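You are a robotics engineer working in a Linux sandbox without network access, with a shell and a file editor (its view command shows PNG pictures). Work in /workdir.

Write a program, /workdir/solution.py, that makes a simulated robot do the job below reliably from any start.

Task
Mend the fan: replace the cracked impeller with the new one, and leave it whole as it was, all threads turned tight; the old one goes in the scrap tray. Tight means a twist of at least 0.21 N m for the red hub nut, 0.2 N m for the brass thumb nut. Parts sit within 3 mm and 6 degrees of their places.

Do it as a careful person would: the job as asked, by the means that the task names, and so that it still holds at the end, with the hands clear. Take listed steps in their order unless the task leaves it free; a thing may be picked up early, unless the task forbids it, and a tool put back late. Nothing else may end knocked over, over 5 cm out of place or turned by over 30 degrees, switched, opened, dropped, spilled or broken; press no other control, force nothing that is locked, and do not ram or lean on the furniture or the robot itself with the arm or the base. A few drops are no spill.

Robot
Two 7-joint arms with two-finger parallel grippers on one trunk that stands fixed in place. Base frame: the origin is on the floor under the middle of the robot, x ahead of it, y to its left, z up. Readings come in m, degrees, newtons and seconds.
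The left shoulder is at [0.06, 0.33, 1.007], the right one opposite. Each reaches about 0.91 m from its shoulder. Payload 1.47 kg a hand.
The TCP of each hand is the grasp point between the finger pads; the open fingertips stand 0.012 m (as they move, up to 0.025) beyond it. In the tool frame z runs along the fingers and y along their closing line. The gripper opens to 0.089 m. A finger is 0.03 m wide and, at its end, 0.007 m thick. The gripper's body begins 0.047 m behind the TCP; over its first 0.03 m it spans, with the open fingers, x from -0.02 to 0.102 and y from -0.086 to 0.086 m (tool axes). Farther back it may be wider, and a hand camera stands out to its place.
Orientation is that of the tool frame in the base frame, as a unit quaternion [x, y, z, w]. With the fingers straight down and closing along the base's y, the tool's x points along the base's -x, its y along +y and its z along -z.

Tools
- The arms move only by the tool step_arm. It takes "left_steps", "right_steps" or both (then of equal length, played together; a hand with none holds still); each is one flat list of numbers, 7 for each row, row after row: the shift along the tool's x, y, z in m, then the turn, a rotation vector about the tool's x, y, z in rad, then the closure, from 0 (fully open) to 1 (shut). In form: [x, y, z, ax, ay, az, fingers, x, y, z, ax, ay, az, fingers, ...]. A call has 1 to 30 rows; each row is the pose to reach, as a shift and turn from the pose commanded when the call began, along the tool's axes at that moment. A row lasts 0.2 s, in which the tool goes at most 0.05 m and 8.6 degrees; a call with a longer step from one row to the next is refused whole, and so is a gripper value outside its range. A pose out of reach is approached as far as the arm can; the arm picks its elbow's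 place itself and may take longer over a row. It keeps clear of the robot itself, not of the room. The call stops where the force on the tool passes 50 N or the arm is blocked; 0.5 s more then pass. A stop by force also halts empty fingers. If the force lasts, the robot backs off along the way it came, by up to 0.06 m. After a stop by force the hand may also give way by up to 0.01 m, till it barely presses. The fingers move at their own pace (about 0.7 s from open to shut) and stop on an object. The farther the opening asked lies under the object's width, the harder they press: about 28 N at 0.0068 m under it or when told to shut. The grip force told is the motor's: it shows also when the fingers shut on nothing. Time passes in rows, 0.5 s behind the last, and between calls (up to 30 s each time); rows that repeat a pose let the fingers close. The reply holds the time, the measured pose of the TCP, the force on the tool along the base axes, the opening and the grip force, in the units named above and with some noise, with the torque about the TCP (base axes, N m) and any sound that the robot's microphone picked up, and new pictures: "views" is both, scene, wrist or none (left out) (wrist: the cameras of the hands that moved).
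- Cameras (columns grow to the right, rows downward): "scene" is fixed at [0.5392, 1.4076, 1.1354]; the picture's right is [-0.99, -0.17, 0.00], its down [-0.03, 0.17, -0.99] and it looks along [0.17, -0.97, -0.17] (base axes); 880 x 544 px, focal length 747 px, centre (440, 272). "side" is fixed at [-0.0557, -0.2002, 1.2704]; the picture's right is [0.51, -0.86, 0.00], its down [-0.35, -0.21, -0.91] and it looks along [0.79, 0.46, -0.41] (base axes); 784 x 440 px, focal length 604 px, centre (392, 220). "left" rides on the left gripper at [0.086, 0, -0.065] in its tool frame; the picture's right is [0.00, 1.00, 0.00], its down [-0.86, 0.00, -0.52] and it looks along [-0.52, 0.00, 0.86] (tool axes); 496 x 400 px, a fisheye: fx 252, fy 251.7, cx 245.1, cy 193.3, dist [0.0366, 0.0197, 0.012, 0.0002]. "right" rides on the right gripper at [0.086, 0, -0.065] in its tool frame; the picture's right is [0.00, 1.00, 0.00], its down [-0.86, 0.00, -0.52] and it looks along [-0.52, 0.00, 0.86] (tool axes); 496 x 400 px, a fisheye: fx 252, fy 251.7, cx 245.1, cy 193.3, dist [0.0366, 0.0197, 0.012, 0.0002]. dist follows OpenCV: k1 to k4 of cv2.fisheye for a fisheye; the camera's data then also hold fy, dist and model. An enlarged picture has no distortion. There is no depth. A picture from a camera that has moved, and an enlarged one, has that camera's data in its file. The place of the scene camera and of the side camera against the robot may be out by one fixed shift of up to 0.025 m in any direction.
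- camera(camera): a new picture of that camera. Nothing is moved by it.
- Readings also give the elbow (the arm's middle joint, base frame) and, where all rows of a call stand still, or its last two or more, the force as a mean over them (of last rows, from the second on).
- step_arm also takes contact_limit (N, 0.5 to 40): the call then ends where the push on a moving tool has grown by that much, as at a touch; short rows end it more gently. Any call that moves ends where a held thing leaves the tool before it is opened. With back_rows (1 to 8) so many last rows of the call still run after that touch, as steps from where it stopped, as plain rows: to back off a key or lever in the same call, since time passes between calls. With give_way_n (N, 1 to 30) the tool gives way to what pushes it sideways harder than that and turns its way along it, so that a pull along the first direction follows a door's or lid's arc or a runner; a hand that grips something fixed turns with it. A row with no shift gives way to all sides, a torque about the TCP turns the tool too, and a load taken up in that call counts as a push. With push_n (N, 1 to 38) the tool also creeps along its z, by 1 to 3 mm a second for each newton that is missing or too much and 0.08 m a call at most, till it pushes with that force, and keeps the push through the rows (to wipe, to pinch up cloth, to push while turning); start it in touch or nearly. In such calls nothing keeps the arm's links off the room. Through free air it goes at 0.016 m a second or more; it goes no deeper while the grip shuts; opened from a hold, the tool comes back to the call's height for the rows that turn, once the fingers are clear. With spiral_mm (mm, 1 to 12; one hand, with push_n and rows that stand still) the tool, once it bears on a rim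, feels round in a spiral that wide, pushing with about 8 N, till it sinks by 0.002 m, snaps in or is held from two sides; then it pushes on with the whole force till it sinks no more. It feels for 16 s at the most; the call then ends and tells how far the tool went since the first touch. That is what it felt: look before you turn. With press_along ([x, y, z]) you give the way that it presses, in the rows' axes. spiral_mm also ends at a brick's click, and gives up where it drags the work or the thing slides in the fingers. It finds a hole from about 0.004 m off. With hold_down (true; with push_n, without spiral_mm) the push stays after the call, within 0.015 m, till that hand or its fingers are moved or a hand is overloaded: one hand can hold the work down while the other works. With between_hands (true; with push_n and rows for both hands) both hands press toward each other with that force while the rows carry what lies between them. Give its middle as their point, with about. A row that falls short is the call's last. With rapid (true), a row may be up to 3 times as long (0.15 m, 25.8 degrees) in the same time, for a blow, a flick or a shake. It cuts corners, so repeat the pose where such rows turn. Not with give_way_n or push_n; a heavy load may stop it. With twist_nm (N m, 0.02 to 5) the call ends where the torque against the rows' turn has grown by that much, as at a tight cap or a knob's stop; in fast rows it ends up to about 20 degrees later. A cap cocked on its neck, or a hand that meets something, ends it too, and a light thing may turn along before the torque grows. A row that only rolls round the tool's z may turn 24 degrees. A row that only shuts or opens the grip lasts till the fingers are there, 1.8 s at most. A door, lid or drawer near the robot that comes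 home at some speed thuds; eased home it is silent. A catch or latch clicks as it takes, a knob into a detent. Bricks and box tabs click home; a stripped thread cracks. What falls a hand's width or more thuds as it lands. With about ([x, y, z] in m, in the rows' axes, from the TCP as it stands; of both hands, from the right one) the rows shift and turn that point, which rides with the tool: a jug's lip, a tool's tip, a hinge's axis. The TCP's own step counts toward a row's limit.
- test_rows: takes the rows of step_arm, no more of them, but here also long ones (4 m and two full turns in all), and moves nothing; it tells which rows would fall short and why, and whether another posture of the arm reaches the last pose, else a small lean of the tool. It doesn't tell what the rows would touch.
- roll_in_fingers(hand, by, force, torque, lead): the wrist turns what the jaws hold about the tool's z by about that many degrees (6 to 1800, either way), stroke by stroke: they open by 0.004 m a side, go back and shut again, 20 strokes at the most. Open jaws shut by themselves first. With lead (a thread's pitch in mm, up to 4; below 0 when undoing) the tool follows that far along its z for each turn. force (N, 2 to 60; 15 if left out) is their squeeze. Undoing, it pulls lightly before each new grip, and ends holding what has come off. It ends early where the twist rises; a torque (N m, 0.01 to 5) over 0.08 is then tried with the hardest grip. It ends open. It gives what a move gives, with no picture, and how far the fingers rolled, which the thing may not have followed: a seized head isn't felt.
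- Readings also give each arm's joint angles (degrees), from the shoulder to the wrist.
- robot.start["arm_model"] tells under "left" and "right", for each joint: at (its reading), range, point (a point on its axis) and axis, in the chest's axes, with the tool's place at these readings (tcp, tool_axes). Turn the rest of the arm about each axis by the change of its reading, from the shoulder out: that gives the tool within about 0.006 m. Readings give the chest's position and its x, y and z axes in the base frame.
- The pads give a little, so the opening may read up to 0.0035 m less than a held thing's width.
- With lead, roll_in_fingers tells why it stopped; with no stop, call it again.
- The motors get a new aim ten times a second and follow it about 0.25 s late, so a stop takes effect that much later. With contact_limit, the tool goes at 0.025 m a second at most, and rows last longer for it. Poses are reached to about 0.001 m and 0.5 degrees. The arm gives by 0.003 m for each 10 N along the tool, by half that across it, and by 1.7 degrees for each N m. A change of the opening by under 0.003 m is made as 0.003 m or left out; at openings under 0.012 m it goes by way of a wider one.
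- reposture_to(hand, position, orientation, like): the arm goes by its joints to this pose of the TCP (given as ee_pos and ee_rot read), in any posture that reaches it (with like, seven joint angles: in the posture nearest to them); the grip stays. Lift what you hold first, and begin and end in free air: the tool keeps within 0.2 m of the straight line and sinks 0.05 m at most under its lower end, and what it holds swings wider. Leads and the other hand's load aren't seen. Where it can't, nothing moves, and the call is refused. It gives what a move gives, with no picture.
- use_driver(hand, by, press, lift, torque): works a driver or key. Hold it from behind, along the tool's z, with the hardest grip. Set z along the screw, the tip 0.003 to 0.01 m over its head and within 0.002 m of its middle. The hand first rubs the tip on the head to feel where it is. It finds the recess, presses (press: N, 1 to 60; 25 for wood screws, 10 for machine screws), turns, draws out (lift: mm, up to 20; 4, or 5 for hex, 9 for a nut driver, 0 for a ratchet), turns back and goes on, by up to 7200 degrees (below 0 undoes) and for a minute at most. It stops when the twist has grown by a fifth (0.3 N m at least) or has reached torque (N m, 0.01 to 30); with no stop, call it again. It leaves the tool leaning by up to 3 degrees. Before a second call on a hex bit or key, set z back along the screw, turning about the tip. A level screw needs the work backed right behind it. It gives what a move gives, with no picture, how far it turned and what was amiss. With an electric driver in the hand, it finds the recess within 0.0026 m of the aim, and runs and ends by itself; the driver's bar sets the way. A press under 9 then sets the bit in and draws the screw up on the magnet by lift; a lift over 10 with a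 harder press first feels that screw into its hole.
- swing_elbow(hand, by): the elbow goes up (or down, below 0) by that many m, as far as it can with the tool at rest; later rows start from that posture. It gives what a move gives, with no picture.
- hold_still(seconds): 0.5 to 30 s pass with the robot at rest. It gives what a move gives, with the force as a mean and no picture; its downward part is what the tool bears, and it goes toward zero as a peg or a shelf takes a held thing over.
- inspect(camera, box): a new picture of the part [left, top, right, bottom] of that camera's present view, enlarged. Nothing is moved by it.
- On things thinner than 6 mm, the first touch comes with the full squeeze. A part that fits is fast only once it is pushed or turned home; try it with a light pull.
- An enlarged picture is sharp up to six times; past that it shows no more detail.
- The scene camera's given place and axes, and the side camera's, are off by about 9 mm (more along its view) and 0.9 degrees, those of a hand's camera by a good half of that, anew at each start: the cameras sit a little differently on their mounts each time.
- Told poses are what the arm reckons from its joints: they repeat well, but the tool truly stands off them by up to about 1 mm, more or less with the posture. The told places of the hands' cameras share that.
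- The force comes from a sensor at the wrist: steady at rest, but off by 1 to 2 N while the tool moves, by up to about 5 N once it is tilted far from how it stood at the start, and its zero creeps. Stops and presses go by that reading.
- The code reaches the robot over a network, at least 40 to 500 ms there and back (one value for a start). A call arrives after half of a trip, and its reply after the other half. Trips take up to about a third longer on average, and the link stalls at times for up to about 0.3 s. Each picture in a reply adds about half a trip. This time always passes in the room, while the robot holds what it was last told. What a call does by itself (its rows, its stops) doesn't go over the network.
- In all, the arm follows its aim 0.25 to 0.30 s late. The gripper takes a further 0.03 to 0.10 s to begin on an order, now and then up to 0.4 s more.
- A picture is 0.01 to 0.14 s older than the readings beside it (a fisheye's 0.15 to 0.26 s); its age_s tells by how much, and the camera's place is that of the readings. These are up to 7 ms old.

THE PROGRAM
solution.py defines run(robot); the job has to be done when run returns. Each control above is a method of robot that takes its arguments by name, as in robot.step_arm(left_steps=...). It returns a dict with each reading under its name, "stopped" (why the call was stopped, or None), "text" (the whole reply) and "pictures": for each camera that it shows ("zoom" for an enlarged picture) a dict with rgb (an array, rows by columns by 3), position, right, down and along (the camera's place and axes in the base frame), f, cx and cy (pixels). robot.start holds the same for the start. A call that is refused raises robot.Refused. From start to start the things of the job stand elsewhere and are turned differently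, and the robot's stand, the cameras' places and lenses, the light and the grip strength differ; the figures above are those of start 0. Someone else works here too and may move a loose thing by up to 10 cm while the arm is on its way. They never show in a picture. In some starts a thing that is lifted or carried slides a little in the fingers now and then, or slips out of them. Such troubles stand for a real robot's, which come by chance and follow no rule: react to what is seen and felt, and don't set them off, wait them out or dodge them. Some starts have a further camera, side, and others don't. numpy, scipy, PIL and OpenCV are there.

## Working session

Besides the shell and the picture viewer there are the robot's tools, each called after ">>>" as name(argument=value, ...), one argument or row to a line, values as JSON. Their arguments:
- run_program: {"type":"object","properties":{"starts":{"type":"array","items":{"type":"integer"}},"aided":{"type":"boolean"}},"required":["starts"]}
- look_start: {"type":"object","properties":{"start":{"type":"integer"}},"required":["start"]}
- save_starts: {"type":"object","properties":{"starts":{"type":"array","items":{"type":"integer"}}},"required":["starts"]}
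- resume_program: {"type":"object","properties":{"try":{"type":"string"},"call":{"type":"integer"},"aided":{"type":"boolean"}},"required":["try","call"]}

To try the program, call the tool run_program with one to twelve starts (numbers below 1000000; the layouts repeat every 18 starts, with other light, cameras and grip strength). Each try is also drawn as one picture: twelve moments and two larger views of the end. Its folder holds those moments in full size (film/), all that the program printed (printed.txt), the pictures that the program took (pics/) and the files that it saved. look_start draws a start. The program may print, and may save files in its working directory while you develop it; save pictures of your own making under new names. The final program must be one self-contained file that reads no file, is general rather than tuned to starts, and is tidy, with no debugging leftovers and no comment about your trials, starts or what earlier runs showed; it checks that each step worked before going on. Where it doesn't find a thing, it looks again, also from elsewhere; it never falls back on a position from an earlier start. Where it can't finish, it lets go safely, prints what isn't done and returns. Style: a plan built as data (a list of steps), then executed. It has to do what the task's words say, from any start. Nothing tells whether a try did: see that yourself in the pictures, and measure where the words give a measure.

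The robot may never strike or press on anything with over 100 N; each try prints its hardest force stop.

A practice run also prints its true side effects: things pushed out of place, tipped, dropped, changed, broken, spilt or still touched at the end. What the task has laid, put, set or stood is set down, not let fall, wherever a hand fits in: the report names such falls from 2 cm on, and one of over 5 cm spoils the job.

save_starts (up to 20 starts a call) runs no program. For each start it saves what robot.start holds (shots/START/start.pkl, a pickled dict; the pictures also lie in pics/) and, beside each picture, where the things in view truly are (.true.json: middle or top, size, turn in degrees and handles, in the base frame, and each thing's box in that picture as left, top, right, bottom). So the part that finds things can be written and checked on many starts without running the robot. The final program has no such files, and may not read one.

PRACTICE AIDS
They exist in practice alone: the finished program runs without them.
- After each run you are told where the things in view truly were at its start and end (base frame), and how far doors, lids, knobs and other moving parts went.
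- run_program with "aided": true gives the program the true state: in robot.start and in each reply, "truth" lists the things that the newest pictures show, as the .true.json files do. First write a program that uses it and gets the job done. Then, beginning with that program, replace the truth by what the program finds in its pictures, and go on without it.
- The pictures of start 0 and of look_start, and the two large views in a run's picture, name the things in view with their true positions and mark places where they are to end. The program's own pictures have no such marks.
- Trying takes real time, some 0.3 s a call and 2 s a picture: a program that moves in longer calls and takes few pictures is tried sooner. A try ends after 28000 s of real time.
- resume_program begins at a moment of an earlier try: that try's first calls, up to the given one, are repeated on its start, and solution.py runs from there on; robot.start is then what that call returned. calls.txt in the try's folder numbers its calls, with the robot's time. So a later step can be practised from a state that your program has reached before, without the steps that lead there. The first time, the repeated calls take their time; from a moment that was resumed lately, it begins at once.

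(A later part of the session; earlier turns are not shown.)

View /workdir/dev/view.png

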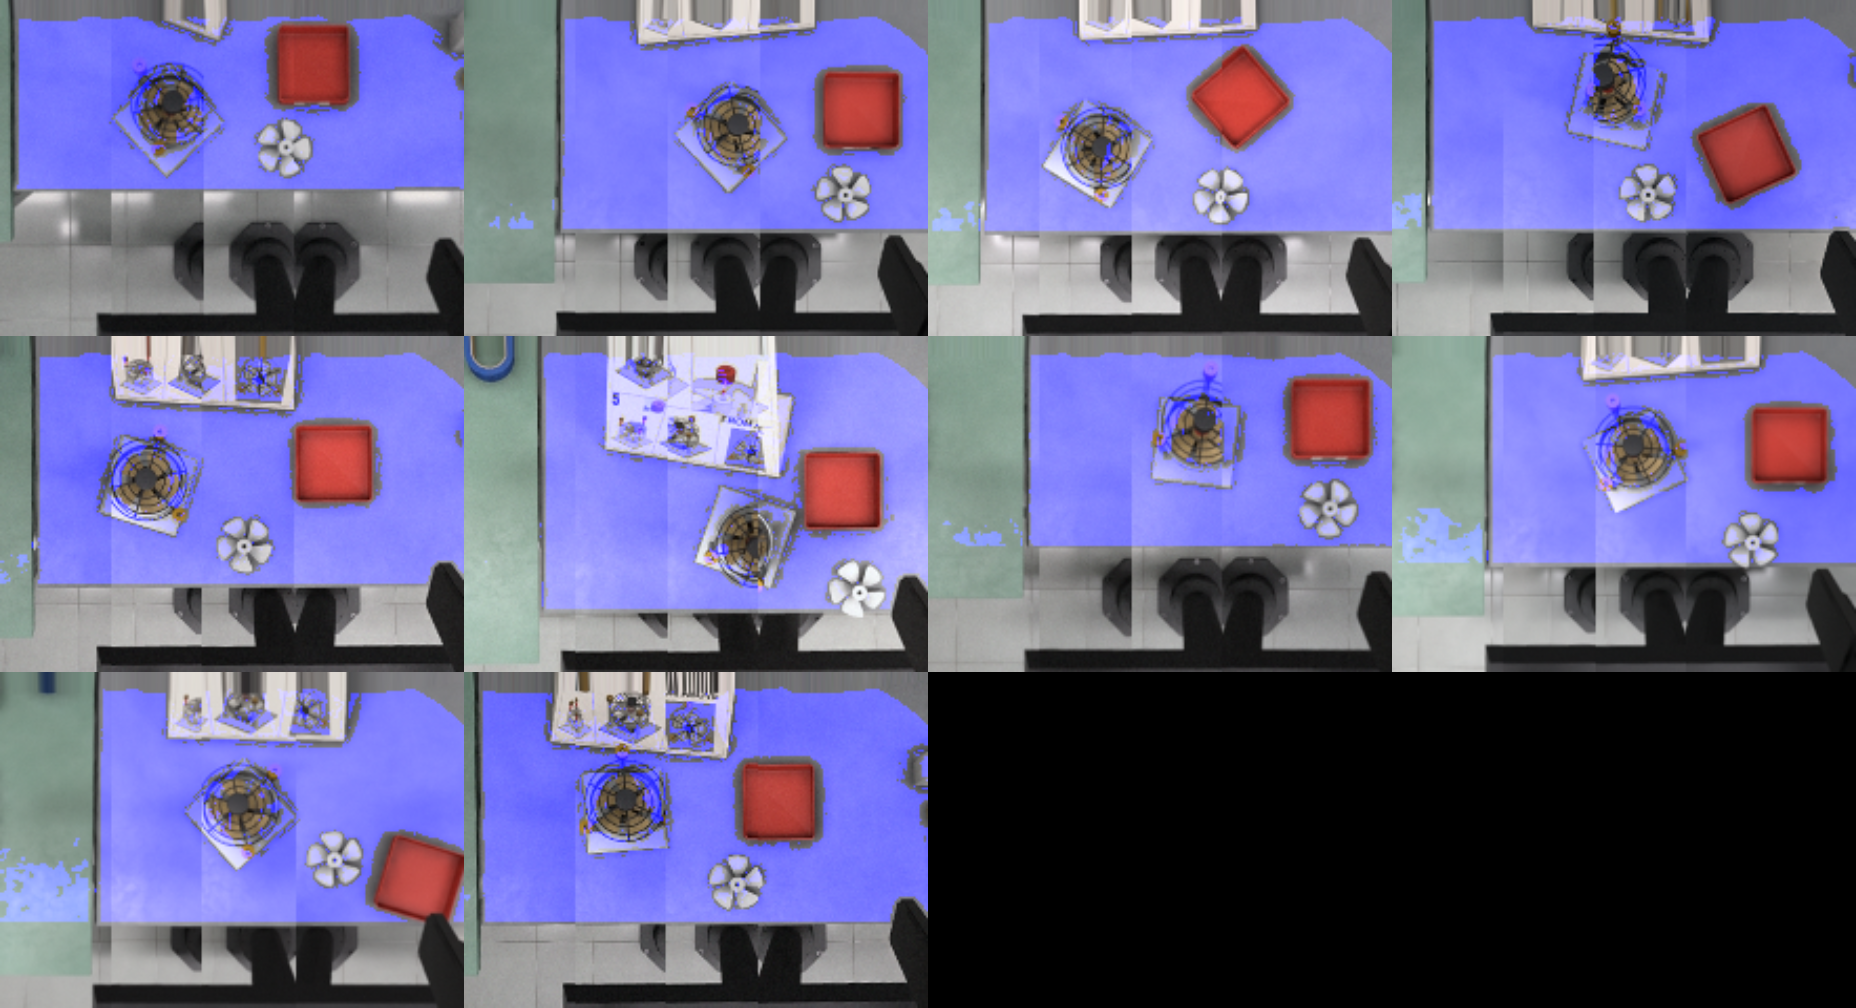

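```bash
cd /workdir && ls && cat src/a_head.py
```

```text
dev
pics
runs
shots
solution.py
src
start0
"""Mend the fan: swap the cracked impeller for the new one and screw everything tight again.

The left hand does the work, guided by its own camera. The right hand takes the cracked impeller over where the
scrap tray is too far for the left one. Lengths are in metres, angles in degrees and places in the base frame.
"""
from dataclasses import dataclass
from typing import Callable, Optional

import cv2
import numpy as np
from scipy.ndimage import distance_transform_edt, gaussian_filter1d, label, maximum_filter
from scipy.optimize import least_squares
from scipy.spatial.transform import Rotation

UP = np.array([0.0, 0.0, 1.0])
BENCH = 0.74
TRAVEL = BENCH + 0.2            # at this height of the TCP, whatever is held clears the fan

BASE_RADIUS = 0.134             # the fan's base plate, to its corners
FRAME_RADIUS = 0.1              # its posts and all that is on them
POST_CIRCLE = 0.084
STUD = ((0.002,), BENCH + 0.132)        # marks: the radii of their edges, and their height
SHOULDER = ((0.006,), BENCH + 0.116)
SHAFT = ((0.003,), BENCH + 0.102)
WIRE_RINGS = (0.033, 0.047, 0.061, 0.073)
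EYELET_RINGS = (0.009,)
EYELET_DEPTH = 0.016            # under the top of the guard's knob
TRAY_SIDE, TRAY_RIM, TRAY_FLOOR = 0.17, BENCH + 0.03, BENCH + 0.004

FULL_OPENING = 0.089
GRIP_HEIGHT = 0.012             # of the TCP over the top of a part: the fingertips reach about as far under it
CAMERA_PLACE = np.array([0.086, 0.0, -0.065])
CAMERA_AXES = np.array([[0.0, -0.8562, -0.5167], [1.0, 0.0, 0.0], [0.0, -0.5167, 0.8562]])
WRIST_RANGE = 141               # the last joint is used this far to either side
ROLL_STEP = 23.5


class Trouble(Exception):
    """A step did not work out; it may be tried again."""


def wrap(angle, period=360):
    return (angle + period / 2) % period - period / 2


def heading(angle):
    """Level unit vectors at angles from the base's x."""
    return np.stack([np.cos(np.radians(angle)), np.sin(np.radians(angle)), np.zeros_like(angle, float)], -1)


def bearing(vector):
    return np.degrees(np.arctan2(vector[1], vector[0]))


def apart(a, b):
    """The distance between places as seen from above."""
    return np.linalg.norm((a - b)[..., :2], axis=-1)


def at_height(point, z):
    return np.array([point[0], point[1], z])


def orientation(yaw, lean=0.0):
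    """The tool's axes: its camera side toward the yaw, its fingers down and leaning that way."""
    return Rotation.from_euler("ZXY", [yaw, 180, lean], degrees=True).as_matrix()


def turned(angle, axis=UP):
    return Rotation.from_rotvec(np.radians(angle) * axis).as_matrix()


# ---------------------------------------------------------------------------------------------------- the parts

def hue_of(wanted, saturation):
    """A paint: a function that tells from 0 to 1 how much colours are like it."""
    def paint(colours):
        hue, purity, value = np.moveaxis(cv2.cvtColor(np.clip(colours / 255, 0, 1), cv2.COLOR_RGB2HSV), -1, 0)
        return (np.exp(-(wrap(hue - wanted) / 18) ** 4) * np.clip((purity - saturation) / 0.15, 0, 1)
                * np.clip(value / 0.06 - 1, 0, 1))
    return paint


BRASS, RED, TAN = hue_of(42, 0.45), hue_of(3, 0.3), hue_of(38, 0.18)


def white(colours):
    return np.sqrt(np.clip(colours.min(-1) / 255, 0, 1))


def dark_wire(colours):
    return cv2.morphologyEx(np.log(np.maximum(colours.max(-1), 10)), cv2.MORPH_BLACKHAT, np.ones((5, 5)))


def disc(r, angle):
    """Patterns tell, round a part's middle, where to compare its paint and with what."""
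    return r < 0.028, r < 0.013


def blades(r, angle):
    return (r > 0.028) & (r < 0.058), np.exp(5j * angle)


def wires(r, angle):
    return (r > 0.026) & (r < 0.08), sum(np.exp(-((r - radius) / 0.002) ** 2) for radius in WIRE_RINGS)


@dataclass(frozen=True)
class Kind:
    """What is known about a sort of part."""
    rings: tuple                # radii of the edges on its top face
    width: float                # between the fingers
    height: float
    radius: float               # over all
    seat: float                 # height of its top when it is in place on the fan
    pin: tuple                  # the tip of what it goes on
    pattern: Callable
    depth: float                # of the pattern under the top
    pitch: float = 0.0
    thread: float = 0.0         # how far it rises before it is free
    tight: float = 0.0          # N m


THUMB_NUT = Kind((0.012, 0.00415), 0.025, 0.015, 0.0125, BENCH + 0.135, STUD, disc, 0.004, 0.001, 0.006, 0.2)
HUB_NUT = Kind((0.01345, 0.00518), 0.028, 0.015, 0.014, BENCH + 0.103, SHAFT, disc, 0.004, 0.00125, 0.007, 0.21)
IMPELLER = Kind((0.0164, 0.00577), 0.034, 0.028, 0.063, BENCH + 0.088, SHAFT, blades, 0.02)
GUARD = Kind((0.018,), 0.038, 0.02, 0.093, BENCH + 0.136, STUD, wires, 0.018)
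COLLAR = Kind((0.012,), 0.024, 0.0, 0.012, BENCH + 0.06, SHAFT, disc, 0.0)


@dataclass(eq=False)
class Part:
    """One part, and what was last learnt about it."""
    name: str
    kind: Kind
    paint: Callable
    mounted: bool = True
    post: Optional[int] = None          # the post that it belongs on; None for the middle of the fan
    top: Optional[np.ndarray] = None    # the middle of its top face
    spin: float = 0.0                   # its turn about the vertical
    spot: Optional[np.ndarray] = None   # where it is to wait on the bench
```

```bash
cd /workdir && cat src/b_vision.py
```

```text
# ------------------------------------------------------------------------------------------------------ seeing

class View:
    """A picture together with the place and axes of the camera that took it."""

    def __init__(self, picture, origin, axes, gains):
        self.picture, self.origin, self.axes = picture, origin, axes
        self.rgb = (picture["rgb"] * gains).astype(np.float32)

    def pixels(self, points):
        return project(self.picture, (points - self.origin) @ self.axes)

    def colours(self, points):
        """The colours at a two-dimensional array of points, and which of them are in view."""
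        uv = np.clip(self.pixels(points), -9, 9999).astype(np.float32)
        rows, columns = self.rgb.shape[:2]
        seen = (uv[..., 0] > 1) & (uv[..., 0] < columns - 2) & (uv[..., 1] > 1) & (uv[..., 1] < rows - 2)
        return cv2.remap(self.rgb, uv[..., 0], uv[..., 1], cv2.INTER_CUBIC, borderMode=cv2.BORDER_REPLICATE), seen

    def along(self, point, z):
        """Where the line of sight through a point meets a height."""
        return self.origin + (point - self.origin) * (z - self.origin[2]) / (point[2] - self.origin[2])


def project(lens, local):
    """The pixels of points that are given in the camera's axes."""
    x, y, z = np.moveaxis(local, -1, 0)
    if lens.get("model") == "fisheye":
        off = np.hypot(x, y) + 1e-12
        angle = np.minimum(np.arctan2(off, z), 1.5)
        scale = angle * np.polyval([*lens["dist"][::-1], 1], angle ** 2) / off
    else:
        scale = 1 / np.maximum(z, 1e-6)
    return np.stack([lens["cx"] + lens["f"] * x * scale, lens["cy"] + lens.get("fy", lens["f"]) * y * scale], -1)


def plane_grid(centre, half, cell, frame=np.eye(3)):
    steps = np.arange(-round(half / cell), round(half / cell) + 1) * cell
    return centre + steps[:, None, None] * frame[:, 0] + steps[None, :, None] * frame[:, 1]


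def polar_grid(radius, cell):
    steps = np.arange(-int(radius / cell) - 2, int(radius / cell) + 3) * cell
    field = steps[:, None] + 1j * steps[None, :]
    return np.abs(field), np.angle(field)


def correlate(image, kernel):
    if np.iscomplexobj(kernel):
        return correlate(image, kernel.real) + 1j * correlate(image, kernel.imag)
    return cv2.filter2D(image.astype(np.float32), -1, kernel.astype(np.float32), borderType=cv2.BORDER_CONSTANT)


def best_cell(scores):
    return np.unravel_index(np.argmax(scores), scores.shape)


def pattern_matches(view, part, guess, reach, cell=0.002):
    """The places within reach of a guess that look most like the top of a part, each with a score and a phase."""
    kind = part.kind
    grid = plane_grid(guess - kind.depth * UP, reach + kind.radius + 0.02, cell)
    colours, seen = view.colours(grid)
    paint = part.paint(colours)
    window, pattern = kind.pattern(*polar_grid(kind.radius + 0.02, cell))
    weights = window / window.sum()
    pattern = pattern - np.sum(pattern * weights)
    spread = np.maximum(correlate(paint ** 2, weights) - correlate(paint, weights) ** 2, 0) + 0.03 ** 2
    match = correlate(paint, pattern * weights) / np.sqrt(spread * np.sum(np.abs(pattern) ** 2 * weights))
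    scores = np.abs(match) if np.iscomplexobj(match) else match
    scores = scores * (correlate(seen, weights) > 0.7) * (apart(grid, guess) <= reach)
    peaks = np.argwhere((scores == maximum_filter(scores, int(0.03 / cell))) & (scores > 0.2))
    found = [(scores[i, j], grid[i, j] + kind.depth * UP, np.angle(match[i, j], deg=True)) for i, j in peaks]
    return sorted(found, key=lambda entry: -entry[0])


def ring_scores(colours, seen, radii, cell):
    """For each cell, how well edges run along circles round it: 1 at best, 0 by chance."""
    smooth = cv2.GaussianBlur(np.sqrt(np.maximum(colours, 0)), (0, 0), 1.0)
    gx, gy = np.gradient(smooth, axis=(0, 1))
    xx, yy, xy = (gx * gx).sum(-1), (gy * gy).sum(-1), (gx * gy).sum(-1)
    energy = xx + yy
    weight = seen / (energy + 3 * np.median(energy[seen]) + 1e-4) if seen.any() else seen * 0.0
    r, angle = polar_grid(max(radii) + 2 * cell, cell)
    rings = [np.exp(-0.5 * ((r - radius) / (0.7 * cell)) ** 2) for radius in radii]
    kernel = sum(ring / ring.sum() for ring in rings) / len(rings)
    return (correlate((xx - yy) * weight, kernel * np.cos(2 * angle))
            + correlate(2 * xy * weight, kernel * np.sin(2 * angle)))


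def search_rings(view, guess, radii, reach, spread=0.0, frame=np.eye(3)):
    """The best score and middle for circles within reach of a guess, up to a spread higher or lower."""
    cell = max(min(max(radii) / 45, min(radii) / 12), 0.00015, reach / 150)
    steps = int(np.ceil(spread / (0.025 * (view.origin[2] - guess[2]))))
    found = []
    for rise in np.linspace(-spread, spread, 2 * steps + 1):
        centre = view.along(guess, guess[2] + rise)
        near = reach + np.linalg.norm(centre - guess - rise * UP)
        grid = plane_grid(centre, near + max(radii) + 4 * cell, cell, frame)
        scores = ring_scores(*view.colours(grid), radii, cell) * (np.linalg.norm(grid - centre, axis=-1) <= near)
        found.append((float(scores.max()), grid[best_cell(scores)]))
    return max(found, key=lambda entry: entry[0])


def ring_edges(view, centre, radius, frame, window):
    """Points of the sharpest edge near a circle, one for each of many directions, and their weights."""
    outward = heading(np.arange(360)) @ frame.T
    step = 0.00004
    offsets = np.arange(-round(window / step) - 6, round(window / step) + 7) * step
    colours, seen = view.colours(centre + outward[:, None] * (radius + offsets)[None, :, None])
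    colours = np.sqrt(np.maximum(colours, 0)).reshape(72, 5, -1, 3).mean(1)
    slope = np.linalg.norm(gaussian_filter1d(colours, 2.0, axis=1, order=1), axis=-1)[:, 5:-5]
    offsets = offsets[5:-5]
    peaks = (slope[:, 1:-1] >= slope[:, :-2]) & (slope[:, 1:-1] > slope[:, 2:])
    rating = peaks * np.sqrt(slope[:, 1:-1]) * np.exp(-0.5 * (offsets[1:-1] / (0.6 * window)) ** 2)
    rows, best = np.arange(72), rating.argmax(1) + 1
    before, top, after = slope[rows, best - 1], slope[rows, best], slope[rows, best + 1]
    found = offsets[best] + step * 0.5 * (before - after) / np.minimum(before - 2 * top + after, -1e-9)
    good = (rating.max(1) > 0) & (top > 0.015) & seen.reshape(72, -1).all(1)
    return (centre + outward[2::5] * (radius + found)[:, None])[good], np.minimum(top[good] / 0.1, 1)


def fit_rings(view, centre, radii, frame=np.eye(3), hinge=None):
    """Fit circles of known size to their edges: the share of edge found, their middle and their frame.

    With a hinge (a unit vector) their plane may also turn about that direction.
    """
    share = 0.0
    for window in (0.0006, 0.0004, 0.00025):
        edges = [ring_edges(view, centre, radius, frame, window) for radius in radii]
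        sights = np.vstack([points for points, _ in edges]) - view.origin
        weights = np.concatenate([weight for _, weight in edges])
        wanted = np.concatenate([np.full(len(points), radius) for (points, _), radius in zip(edges, radii)])
        if len(sights) < 20:
            return 0.0, centre, frame

        def pose(x):
            return centre + x[:3] / 1000, frame if hinge is None else turned(5 * x[3], hinge) @ frame

        def misses(x):
            middle, axes = pose(x)
            hits = view.origin + sights * ((middle - view.origin) @ axes[:, 2] / (sights @ axes[:, 2]))[:, None]
            return (np.linalg.norm(hits - middle, axis=1) - wanted) * 1000

        best = least_squares(lambda x: np.r_[misses(x) * weights, 0.01 * x], np.zeros(4), loss="cauchy",
                             f_scale=window * 250).x
        share = np.sum(np.abs(misses(best)) < 0.09) / (72 * len(radii))
        centre, frame = pose(best)
    return share, centre, frame


def fit_guard(view, top, frame):
    """Fit the guard to its dark wires: the share of wire found, its top and its frame (x toward an eyelet)."""
    round_about, spokes = np.arange(5.0, 360, 10), np.arange(0.0, 360, 60)
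    stations = (0.038, 0.042, 0.052, 0.056, 0.065, 0.069)
    points = np.vstack([r * heading(round_about) for r in WIRE_RINGS] + [r * heading(spokes) for r in stations])
    runs = np.vstack([heading(round_about + 90)] * len(WIRE_RINGS) + [heading(spokes)] * len(stations))
    points = points - GUARD.depth * UP
    offsets = np.arange(-45, 46) * 0.0002
    share = 0.0
    for window in (0.005, 0.003, 0.002, 0.001):
        places = top + points @ frame.T
        across = np.cross(runs @ frame.T, places - view.origin)
        across /= np.linalg.norm(across, axis=1)[:, None]
        colours, seen = view.colours(places[:, None] + across[:, None] * offsets[None, :, None])
        light = np.log(np.maximum(colours.max(-1), 10))
        beside = np.minimum(np.roll(light, 14, 1), np.roll(light, -14, 1))
        within = np.maximum(np.roll(light, 5, 1), np.roll(light, -5, 1))
        contrast = gaussian_filter1d(np.clip(beside - within, 0, 0.6), 3, axis=1) * (np.abs(offsets) <= window)
        good = (contrast.max(1) > 0.12) & seen.all(1)
        found = places + across * offsets[contrast.argmax(1)][:, None]

        def pose(x):
            return top + x[:3] / 1000, Rotation.from_rotvec(x[3:] / 60).as_matrix() @ frame

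        def misses(x):
            middle, axes = pose(x)
            return np.sum((middle + points @ axes.T - found) * across, axis=1)[good] * 1000

        best = least_squares(lambda x: np.r_[misses(x), 0.03 * x], np.zeros(6), loss="cauchy", f_scale=window * 250).x
        share = np.sum(np.abs(misses(best)) < 0.5) / len(points)
        top, frame = pose(best)
    return share, top, frame


def triangle_spin(view, centre, marks):
    """The turn, from 0 to 120 degrees, at which three marks lie evenly on the posts' circle."""
    cell, scores = 0.0005, np.zeros(360)
    for radii, z in marks:
        grid = plane_grid(at_height(centre, z), 0.102, cell)
        near = maximum_filter(ring_scores(*view.colours(grid), radii, cell), 7)
        cells = np.round(len(grid) // 2 + heading(np.arange(360)) * POST_CIRCLE / cell).astype(int)
        scores = np.maximum(scores, near[cells[:, 0], cells[:, 1]])
    return float(np.argmax(gaussian_filter1d(scores.reshape(3, 120).sum(0), 1.5, mode="wrap")))


def match_tray(view, guess, reach):
    """The share of the tray that is seen and its middle, from the square that holds most red and least bench."""
    cell = 0.002
    grid = plane_grid(at_height(guess, TRAY_RIM), reach + TRAY_SIDE, cell)
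    colours, seen = view.colours(grid)
    red = RED(colours)
    hidden = np.maximum(TAN(colours), colours.max(-1) < 45)
    evidence = (red - (1 - red) * (1 - hidden)) * seen
    r, angle = polar_grid(TRAY_SIDE * 0.75, cell)
    found = []
    for turn in np.radians(np.arange(0, 90, 3)):
        square = r * np.maximum(np.abs(np.cos(angle - turn)), np.abs(np.sin(angle - turn))) < TRAY_SIDE / 2
        scores = correlate(evidence, square / square.sum()) * (apart(grid, guess) <= reach)
        found.append((float(scores.max()), grid[best_cell(scores)]))
    return max(found, key=lambda entry: entry[0])


def bare_bench(views, fan, foremost):
    """A grid of places on the bench, and which of them some view shows bare. Its front edge lies before an x."""
    cell = 0.0025
    grid = plane_grid(np.array([0.55, 0.15, BENCH]), 0.55, cell)
    samples = [view.colours(grid) for view in views]
    shades = np.array([cv2.GaussianBlur(np.log(np.maximum(colours, 5)), (0, 0), 1.3) for colours, _ in samples])
    near = np.array([seen & (apart(grid, view.origin) < 0.4) for view, (_, seen) in zip(views, samples)])
    round_fan = (np.abs(apart(grid, fan) - 0.19) < 0.04) & (grid[..., 0] > foremost)
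    unusual = shades - np.median(shades[near & round_fan], axis=0)
    brightness = unusual.mean(-1)
    forward, sideways = (np.linalg.norm(slope, axis=-1) for slope in np.gradient(shades, axis=(1, 2)))
    bare = (near & (np.abs(brightness) < 0.45) & (np.ptp(unusual, axis=-1) < 0.13)
            & (np.hypot(forward, sideways) < 0.04)).any(0)

    ahead = near & np.array([np.abs(grid[..., 1] - view.origin[1]) < 0.11 for view in views])
    edge = np.sum(np.minimum(forward, 0.03) * ahead, axis=(0, 2)) / np.maximum(ahead.sum((0, 2)), 1)
    lines = grid[(edge > 0.018) & (grid[:, 0, 0] < foremost), 0, 0]
    bare &= grid[..., 0] > (lines.max() if len(lines) else foremost)
    return grid[::2, ::2], bare[::2, ::2]
```

```bash
cd /workdir && cat src/c_hand.py; cat dev/s1.py; cat dev/lib.py; cat dev/sv.py; cat dev/sv2.py
```

```text
# ------------------------------------------------------------------------------------------------------ moving

@dataclass
class Load:
    """How a part sits in the fingers."""
    part: Part
    offset: np.ndarray          # its top in the tool's axes
    lean: float                 # the tool's lean at which the part is upright
    spin: float                 # its turn less the tool's yaw


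class Hand:
    """One arm with its gripper and camera."""

    def __init__(self, robot, side):
        self.robot, self.side = robot, side
        self.shoulder = np.add(robot.start["chest position"], [0.06, 0.33 if side == "left" else -0.33, 0.0])
        model = robot.start["arm_model"][side]
        self.wrist_sense = -np.sign(np.dot(model["axis"][-1], model["tool_axes"][2]))
        self.load = None
        self.correction = np.zeros(6)
        self.calibrated = False
        self.read(robot.start)
        self.opening = self.width
        self.lens = robot.camera(camera=side)["pictures"][side]
        shades = np.log(self.lens["rgb"].reshape(-1, 3) + 10.0)
        self.gains = np.exp(-np.median(shades - shades.mean(1, keepdims=True), axis=0))

    def read(self, reply):
        self.tcp = np.array(reply[self.side + "_ee_pos"])
        self.axes = Rotation.from_quat(reply[self.side + "_ee_rot"]).as_matrix()
        self.yaw = bearing(self.axes[:, 1]) + 90
        self.lean = np.degrees(np.arcsin(self.axes[2, 0]))
        self.width = reply[self.side + "_width"]
        self.wrist = reply[self.side + "_joint angles"][-1] * self.wrist_sense      # grows with the yaw

    def outward(self, point):
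        """The yaw at which the wrist is in the middle of its range."""
        return bearing(point - self.shoulder)

    def reach(self, z, lean=0.0):
        """How far from the shoulder, seen from above, the TCP gets with ease."""
        rise = z + 0.247 * np.cos(np.radians(lean)) - self.shoulder[2]
        return 0.076 + np.sqrt(0.635 ** 2 - rise ** 2) + 0.247 * np.sin(np.radians(lean))

    def lean_for(self, point):
        """The least outward lean that brings a point within reach."""
        return next((lean for lean in range(60) if apart(point, self.shoulder) <= self.reach(point[2], lean)), 90)

    def over(self, point, lean=0.0, z=TRAVEL):
        """The place above a point, or the nearest one within reach."""
        share = min(1.0, self.reach(z, lean) / apart(point, self.shoulder))
        return at_height(self.shoulder + (point - self.shoulder) * share, z)

    def row(self, shift=(0, 0, 0), turn=(0, 0, 0)):
        return [*shift, *turn, float(np.clip(1 - self.opening / FULL_OPENING, 0, 1))]

    def play(self, rows, **feel):
        """Run rows. Tells whether they ended at what was to be felt; any other stop is a trouble."""
        reply = self.robot.step_arm(**{self.side + "_steps": np.ravel(rows).tolist()}, views="none", **feel)
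        self.read(reply)
        if self.load and self.width < self.load.part.kind.width - 0.008:
            part, part.top = self.load.part, self.load_top()
            self.load = None
            raise Trouble(f"the {part.name} slipped out of the fingers")
        if reply["stopped"] and not feel:
            raise Trouble(f"the {self.side} arm was stopped: {reply['stopped']}")
        return bool(reply["stopped"])

    def go(self, point, yaw=None, lean=None, pace=0.04, **feel):
        """Move the TCP along a straight line, by a pace for each row. Tells whether it ended at a touch."""
        yaw, lean = self.yaw if yaw is None else yaw, self.lean if lean is None else lean
        for _ in range(8):
            now = self.outward(self.tcp) + self.wrist
            now += wrap(self.yaw - now)
            turn = self.outward(point) + wrap(yaw - self.outward(point)) - now
            count = int(max(np.linalg.norm(point - self.tcp) / pace, np.hypot(turn, lean - self.lean) / 7.5)) + 1
            rows = []
            for share in np.minimum(np.arange(1, min(count + 2, 28)) / count, 1):
                axes = orientation(now + turn * share, self.lean + (lean - self.lean) * share)
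                rows.append(self.row((point - self.tcp) * share @ self.axes,
                                     Rotation.from_matrix(self.axes.T @ axes).as_rotvec()))
            if self.play(rows, **feel):
                return True
            if count <= len(rows) and np.linalg.norm(point - self.tcp) < 0.004:
                return False
        raise Trouble(f"the {self.side} arm does not reach {np.round(point, 3)}")

    def rise(self):
        if self.tcp[2] < TRAVEL - 0.004:
            self.go(self.over(self.tcp, self.lean))

    def travel(self, point, yaw=None, lean=0.0, z=TRAVEL):
        """Go up, then across to above a point."""
        self.rise()
        self.go(self.over(point, lean, z), self.outward(point) if yaw is None else yaw, lean)

    def fingers(self, opening):
        self.opening = opening
        self.play([self.row()])

    def release(self, kind):
        self.load = None
        self.fingers(kind.width + 0.01)

    def load_top(self):
        return self.tcp + self.axes @ self.load.offset

    def tcp_for(self, top, yaw):
        """Where the TCP has to be for the held part to stand upright with its top at a place."""
        return top - orientation(yaw, self.load.lean) @ self.load.offset

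    def carry(self, top, yaw, **feel):
        return self.go(self.tcp_for(top, yaw), yaw, self.load.lean, **feel)

    def regrip(self, kind, wrist, z):
        """Open the fingers, roll the wrist to an angle, go to a height and shut them again."""
        turn, sink = self.wrist - wrist, self.tcp[2] - z
        count = int(abs(turn) / ROLL_STEP) + 1
        self.opening = kind.width + 0.009
        rows = [self.row((0, 0, sink * share), (0, 0, np.radians(turn) * share))
                for share in np.arange(count + 1) / count]
        self.opening = 0.0
        self.play(rows + [self.row(rows[-1][:3], rows[-1][3:6])])
        if abs(self.width - kind.width) > 0.003:
            raise Trouble("the fingers did not shut on the nut")

    def roll(self, turn, pitch, step=ROLL_STEP, **feel):
        """Turn what is gripped, clockwise from above, following its thread. Tells whether a twist ended it."""
        count = int(np.ceil(abs(turn) / step))
        return self.play([self.row((0, 0, pitch * angle / 360), (0, 0, np.radians(angle)))
                          for angle in turn * np.arange(1, count + 1) / count], **feel)

    def view(self, picture, tcp=None, correction=None):
        """A picture with its camera's true pose: the told one, corrected for how it sits on its mount."""
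        tcp, correction = self.tcp if tcp is None else tcp, self.correction if correction is None else correction
        told = np.column_stack([picture["right"], picture["down"], picture["along"]])
        origin = tcp + told @ CAMERA_AXES.T @ (CAMERA_PLACE + correction[:3])
        return View(picture, origin, told @ Rotation.from_rotvec(correction[3:]).as_matrix(), self.gains)

    def glance(self):
        return self.view(self.robot.camera(camera=self.side)["pictures"][self.side])

    def look(self, point, radius):
        """An enlarged view of a level circle."""
        rim = (point + radius * heading(np.arange(0, 360, 30)) - self.tcp) @ self.axes
        pixels = project(self.lens, (rim - CAMERA_PLACE - self.correction[:3]) @ CAMERA_AXES)
        size = np.array(self.lens["rgb"].shape[1::-1]) - 1
        half = np.clip(np.ptp(pixels, axis=0).max() / 2 + 6, 40, size.min() / 2)
        middle = np.clip((pixels.min(0) + pixels.max(0)) / 2, half, size - half)
        box = [int(edge) for edge in (*(middle - half), *(middle + half))]
        return self.view(self.robot.inspect(camera=self.side, box=box)["pictures"]["zoom"])

    def measure(self, radii, guess, reach, spread):
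        """The view and the middle of level circles near a guess, or None. Their size tells their height."""
        for _ in range(2):
            view = self.look(guess, max(radii) + reach + spread)
            score, guess = search_rings(view, guess, radii, reach, spread)
            if score < 0.4:
                return None
            if reach <= 0.006:
                break
            reach, spread = 0.003, min(spread, 0.004)
        share, centre, _ = fit_rings(view, guess, radii)
        return (view, centre) if share > 0.3 else None

    def sight(self, radii, guess, reach=0.005, spread=0.0):
        """The middle of level circles near a guess, at the guess's height if that agrees with their size."""
        found = self.measure(radii, guess, reach, spread if self.calibrated else max(spread, 0.012))
        if found is None:
            return None
        view, centre = found
        agrees = abs(centre[2] - guess[2]) < (view.origin[2] - guess[2]) * 0.00014 / max(radii)
        return view.along(centre, guess[2]) if agrees else centre

    def calibrate(self, radii, target):
        """Learn how the camera sits on its mount, from many sides of circles whose height is known."""
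        z, outward, guess, sightings = target[2], self.outward(target), target, []
        for turn, back, side, rise in ((0, 0.06, 0, 0), (0, 0.03, 0.06, 0), (0, 0.03, -0.06, 0), (120, 0, 0, 0),
                                       (0, 0, 0, -0.035), (-120, 0, 0, 0), (0, 0, 0, 0.08)):
            place = target - back * heading(outward) + side * heading(outward + 90)
            self.go(self.over(place, z=TRAVEL + rise), outward + turn, 0.0)
            found = self.measure(radii, guess, 0.02, 0.012)
            if found:
                view, centre = found
                sightings.append((view.picture, self.tcp, (centre - view.origin) @ view.axes))
                guess = at_height(centre, z)
        if len(sightings) < 6:
            raise Trouble(f"the {self.side} camera lost sight of its target")

        def misses(x):
            errors = []
            for picture, tcp, local in sightings:
                told = dict(picture, rgb=np.zeros((1, 1, 3)))
                view = self.view(told, tcp, x[:6] * [1, 1, 1, 10, 10, 10] / 1000)
                centre, truth = view.origin + view.axes @ local, at_height(target, z) + np.r_[x[6:], 0] / 1000
                errors.append([*(view.along(centre, z) - truth)[:2], (centre[2] - z) * 0.03 / (view.origin[2] - z)])
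            return np.ravel(errors) * 1000

        best = least_squares(lambda x: np.r_[misses(x), 0.03 * x[:3], 0.3 * x[3:6]], np.zeros(8)).x
        if np.abs(misses(best)).max() > 1.0:
            raise Trouble(f"the views of the {self.side} camera disagree")
        self.correction, self.calibrated = best[:6] * [1, 1, 1, 10, 10, 10] / 1000, True

    def check_load(self):
        """See how the held part sits in the fingers by now. Tells whether it was made out."""
        load, kind, hinge = self.load, self.load.part.kind, self.axes[:, 1]
        guess = self.load_top()
        view = self.look(guess, kind.radius + 0.006 if kind is GUARD else kind.width / 2 + 0.01)
        upright = self.axes @ orientation(self.yaw, load.lean).T @ turned(self.yaw + load.spin)
        for tilt in (0, -8, 8, -16, 16, -26, 26):
            frame = turned(tilt, hinge) @ upright
            if kind is GUARD:
                share, top, frame = max((fit_guard(view, guess - sink * UP, frame) for sink in (0, 0.004, 0.008)),
                                        key=lambda entry: entry[0])
            else:
                _, top = search_rings(view, guess - 0.003 * UP, kind.rings, 0.007, 0.006, frame)
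                share, top, frame = fit_rings(view, top, kind.rings, frame, hinge)
            if share > 0.45:
                load.offset = (top - self.tcp) @ self.axes
                load.lean = np.degrees(np.arcsin(frame[:, 2] @ self.axes[:, 0]))
                load.spin = bearing(frame[:, 0]) - self.yaw
                return True
        return False


import pickle
def run(robot):
    L,R=Hand(robot,'left'),Hand(robot,'right');out=[]
    try:
        p=np.array([.36,-.46,1.12]);R.go(p,R.outward(p),0.)
        for y in(.55,.33,.11,-.11):
            L.go(np.array([.5,y,1.12]),0.,25.)
            v=L.glance();out.append(dict(pic=v.picture,origin=v.origin,axes=v.axes,gains=L.gains))
    except Trouble as e: print(e)
    pickle.dump(out,open('survey.pkl','wb'))
import sys,pickle,glob,json
sys.path.insert(0,'/workdir/dev')
from mont import mont
import types
for _f in sorted(glob.glob('/workdir/src/*.py')): exec(compile(open(_f).read(),_f,'exec'))
np.set_printoptions(precision=4,suppress=True,linewidth=200)
def load(r,name='shots.pkl'): return pickle.load(open(f'/workdir/runs/{r}/{name}','rb'))
def oldview(s,x=np.zeros(6)):
    C=np.c_[s['right'],s['down'],s['along']]
    return View(s,s['tcp']+C@(np.array([0,-.04,-.1002])+x[:3]),C@Rotation.from_rotvec(x[3:]).as_matrix(),np.ones(3))
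def bgr(v): return np.clip(v if isinstance(v,np.ndarray) else v.rgb,0,255).astype(np.uint8)[:,:,::-1].copy()
def dots(v,P,im,col=(255,0,255)):
    for u in v.pixels(P): cv2.circle(im,(int(u[0]*16),int(u[1]*16)),14,col,-1,cv2.LINE_AA,4)
    return im
def circ(c,radii,frame=np.eye(3),n=48): return np.vstack([c+r*heading(np.arange(0,360,360/n))@frame.T for r in radii])
def gmodel(top,frame): return np.vstack([circ(top-.018*frame[:,2],WIRE_RINGS,frame)]+[circ(top-.016*frame[:,2]+frame@(.084*heading(120.*k)),(.009,),frame,16) for k in range(3)])
from lib import *
runs=sorted(glob.glob('/workdir/runs/01[23]_*'),key=lambda r:int(r.split('start')[1]))
def views(r): return [View(s['pic'],s['origin'],s['axes'],s['gains']) for s in pickle.load(open(r+'/survey.pkl','rb'))]
if __name__=='__main__':
    ims=[]
    G=Part('g',GUARD,dark_wire);N=Part('n',IMPELLER,white)
    for r in runs:
        V=views(r);print(r[-7:])
        for nm,p,z in(('guard',G,.876),('new',N,.768)):
            m=sorted([(round(float(s),2),k,np.round(t[:2],3).tolist()) for k,v in enumerate(V) for s,t,_ in pattern_matches(v,p,np.array([.6,v.origin[1],z]),.3)[:3]],reverse=True)
            print('  ',nm,m[:5])
        print('   tray',[(round(s,2),np.round(t[:2],3).tolist()) for s,t in[match_tray(v,np.array([.62,v.origin[1]-.05,0]),.3) for v in V[1:]]])
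        ims+=[bgr(v) for v in V]
    cv2.imwrite('view.png',mont(ims[:4]+ims[16:20]+ims[24:28],4,460))
from sv import *
ims=[]
G=Part('g',GUARD,dark_wire);N=Part('n',IMPELLER,white)
src=open('/workdir/src/b_vision.py').read()
exec(src[src.index('def bare_bench'):].replace("    bare &= grid","    print(np.round(edge[np.abs(grid[:,0,0]-lines.max()-.02)<.05]*1000).astype(int),round(lines.max(),3),foremost)\n    bare &= grid"))
for r in runs:
    V=views(r)
    best=lambda p,z:max([m for v in V for m in pattern_matches(v,p,np.array([.6,v.origin[1],z]),.3)[:1]],key=lambda m:m[0])[1]
    fan,new=best(G,.876),best(N,.768)
    grid,bare=bare_bench(V,fan,min(fan[0]-.095,new[0]-.017))
    k=np.argmin([np.abs(grid[...,1]-v.origin[1]) for v in V],0)
    im=bgr(np.choose(k[...,None],[v.colours(grid)[0] for v in V]));im[bare,1]=np.minimum(im[bare,1].astype(int)+0,255);im[bare,0]=255
    ims.append(im[::-1,::-1][30:190].copy())
cv2.imwrite('view.png',np.vstack([np.hstack([cv2.resize(i,None,fx=2.1,fy=2.1) for i in (ims+[ims[0]*0]*2)[k:k+4]]) for k in(0,4,8)]))
```

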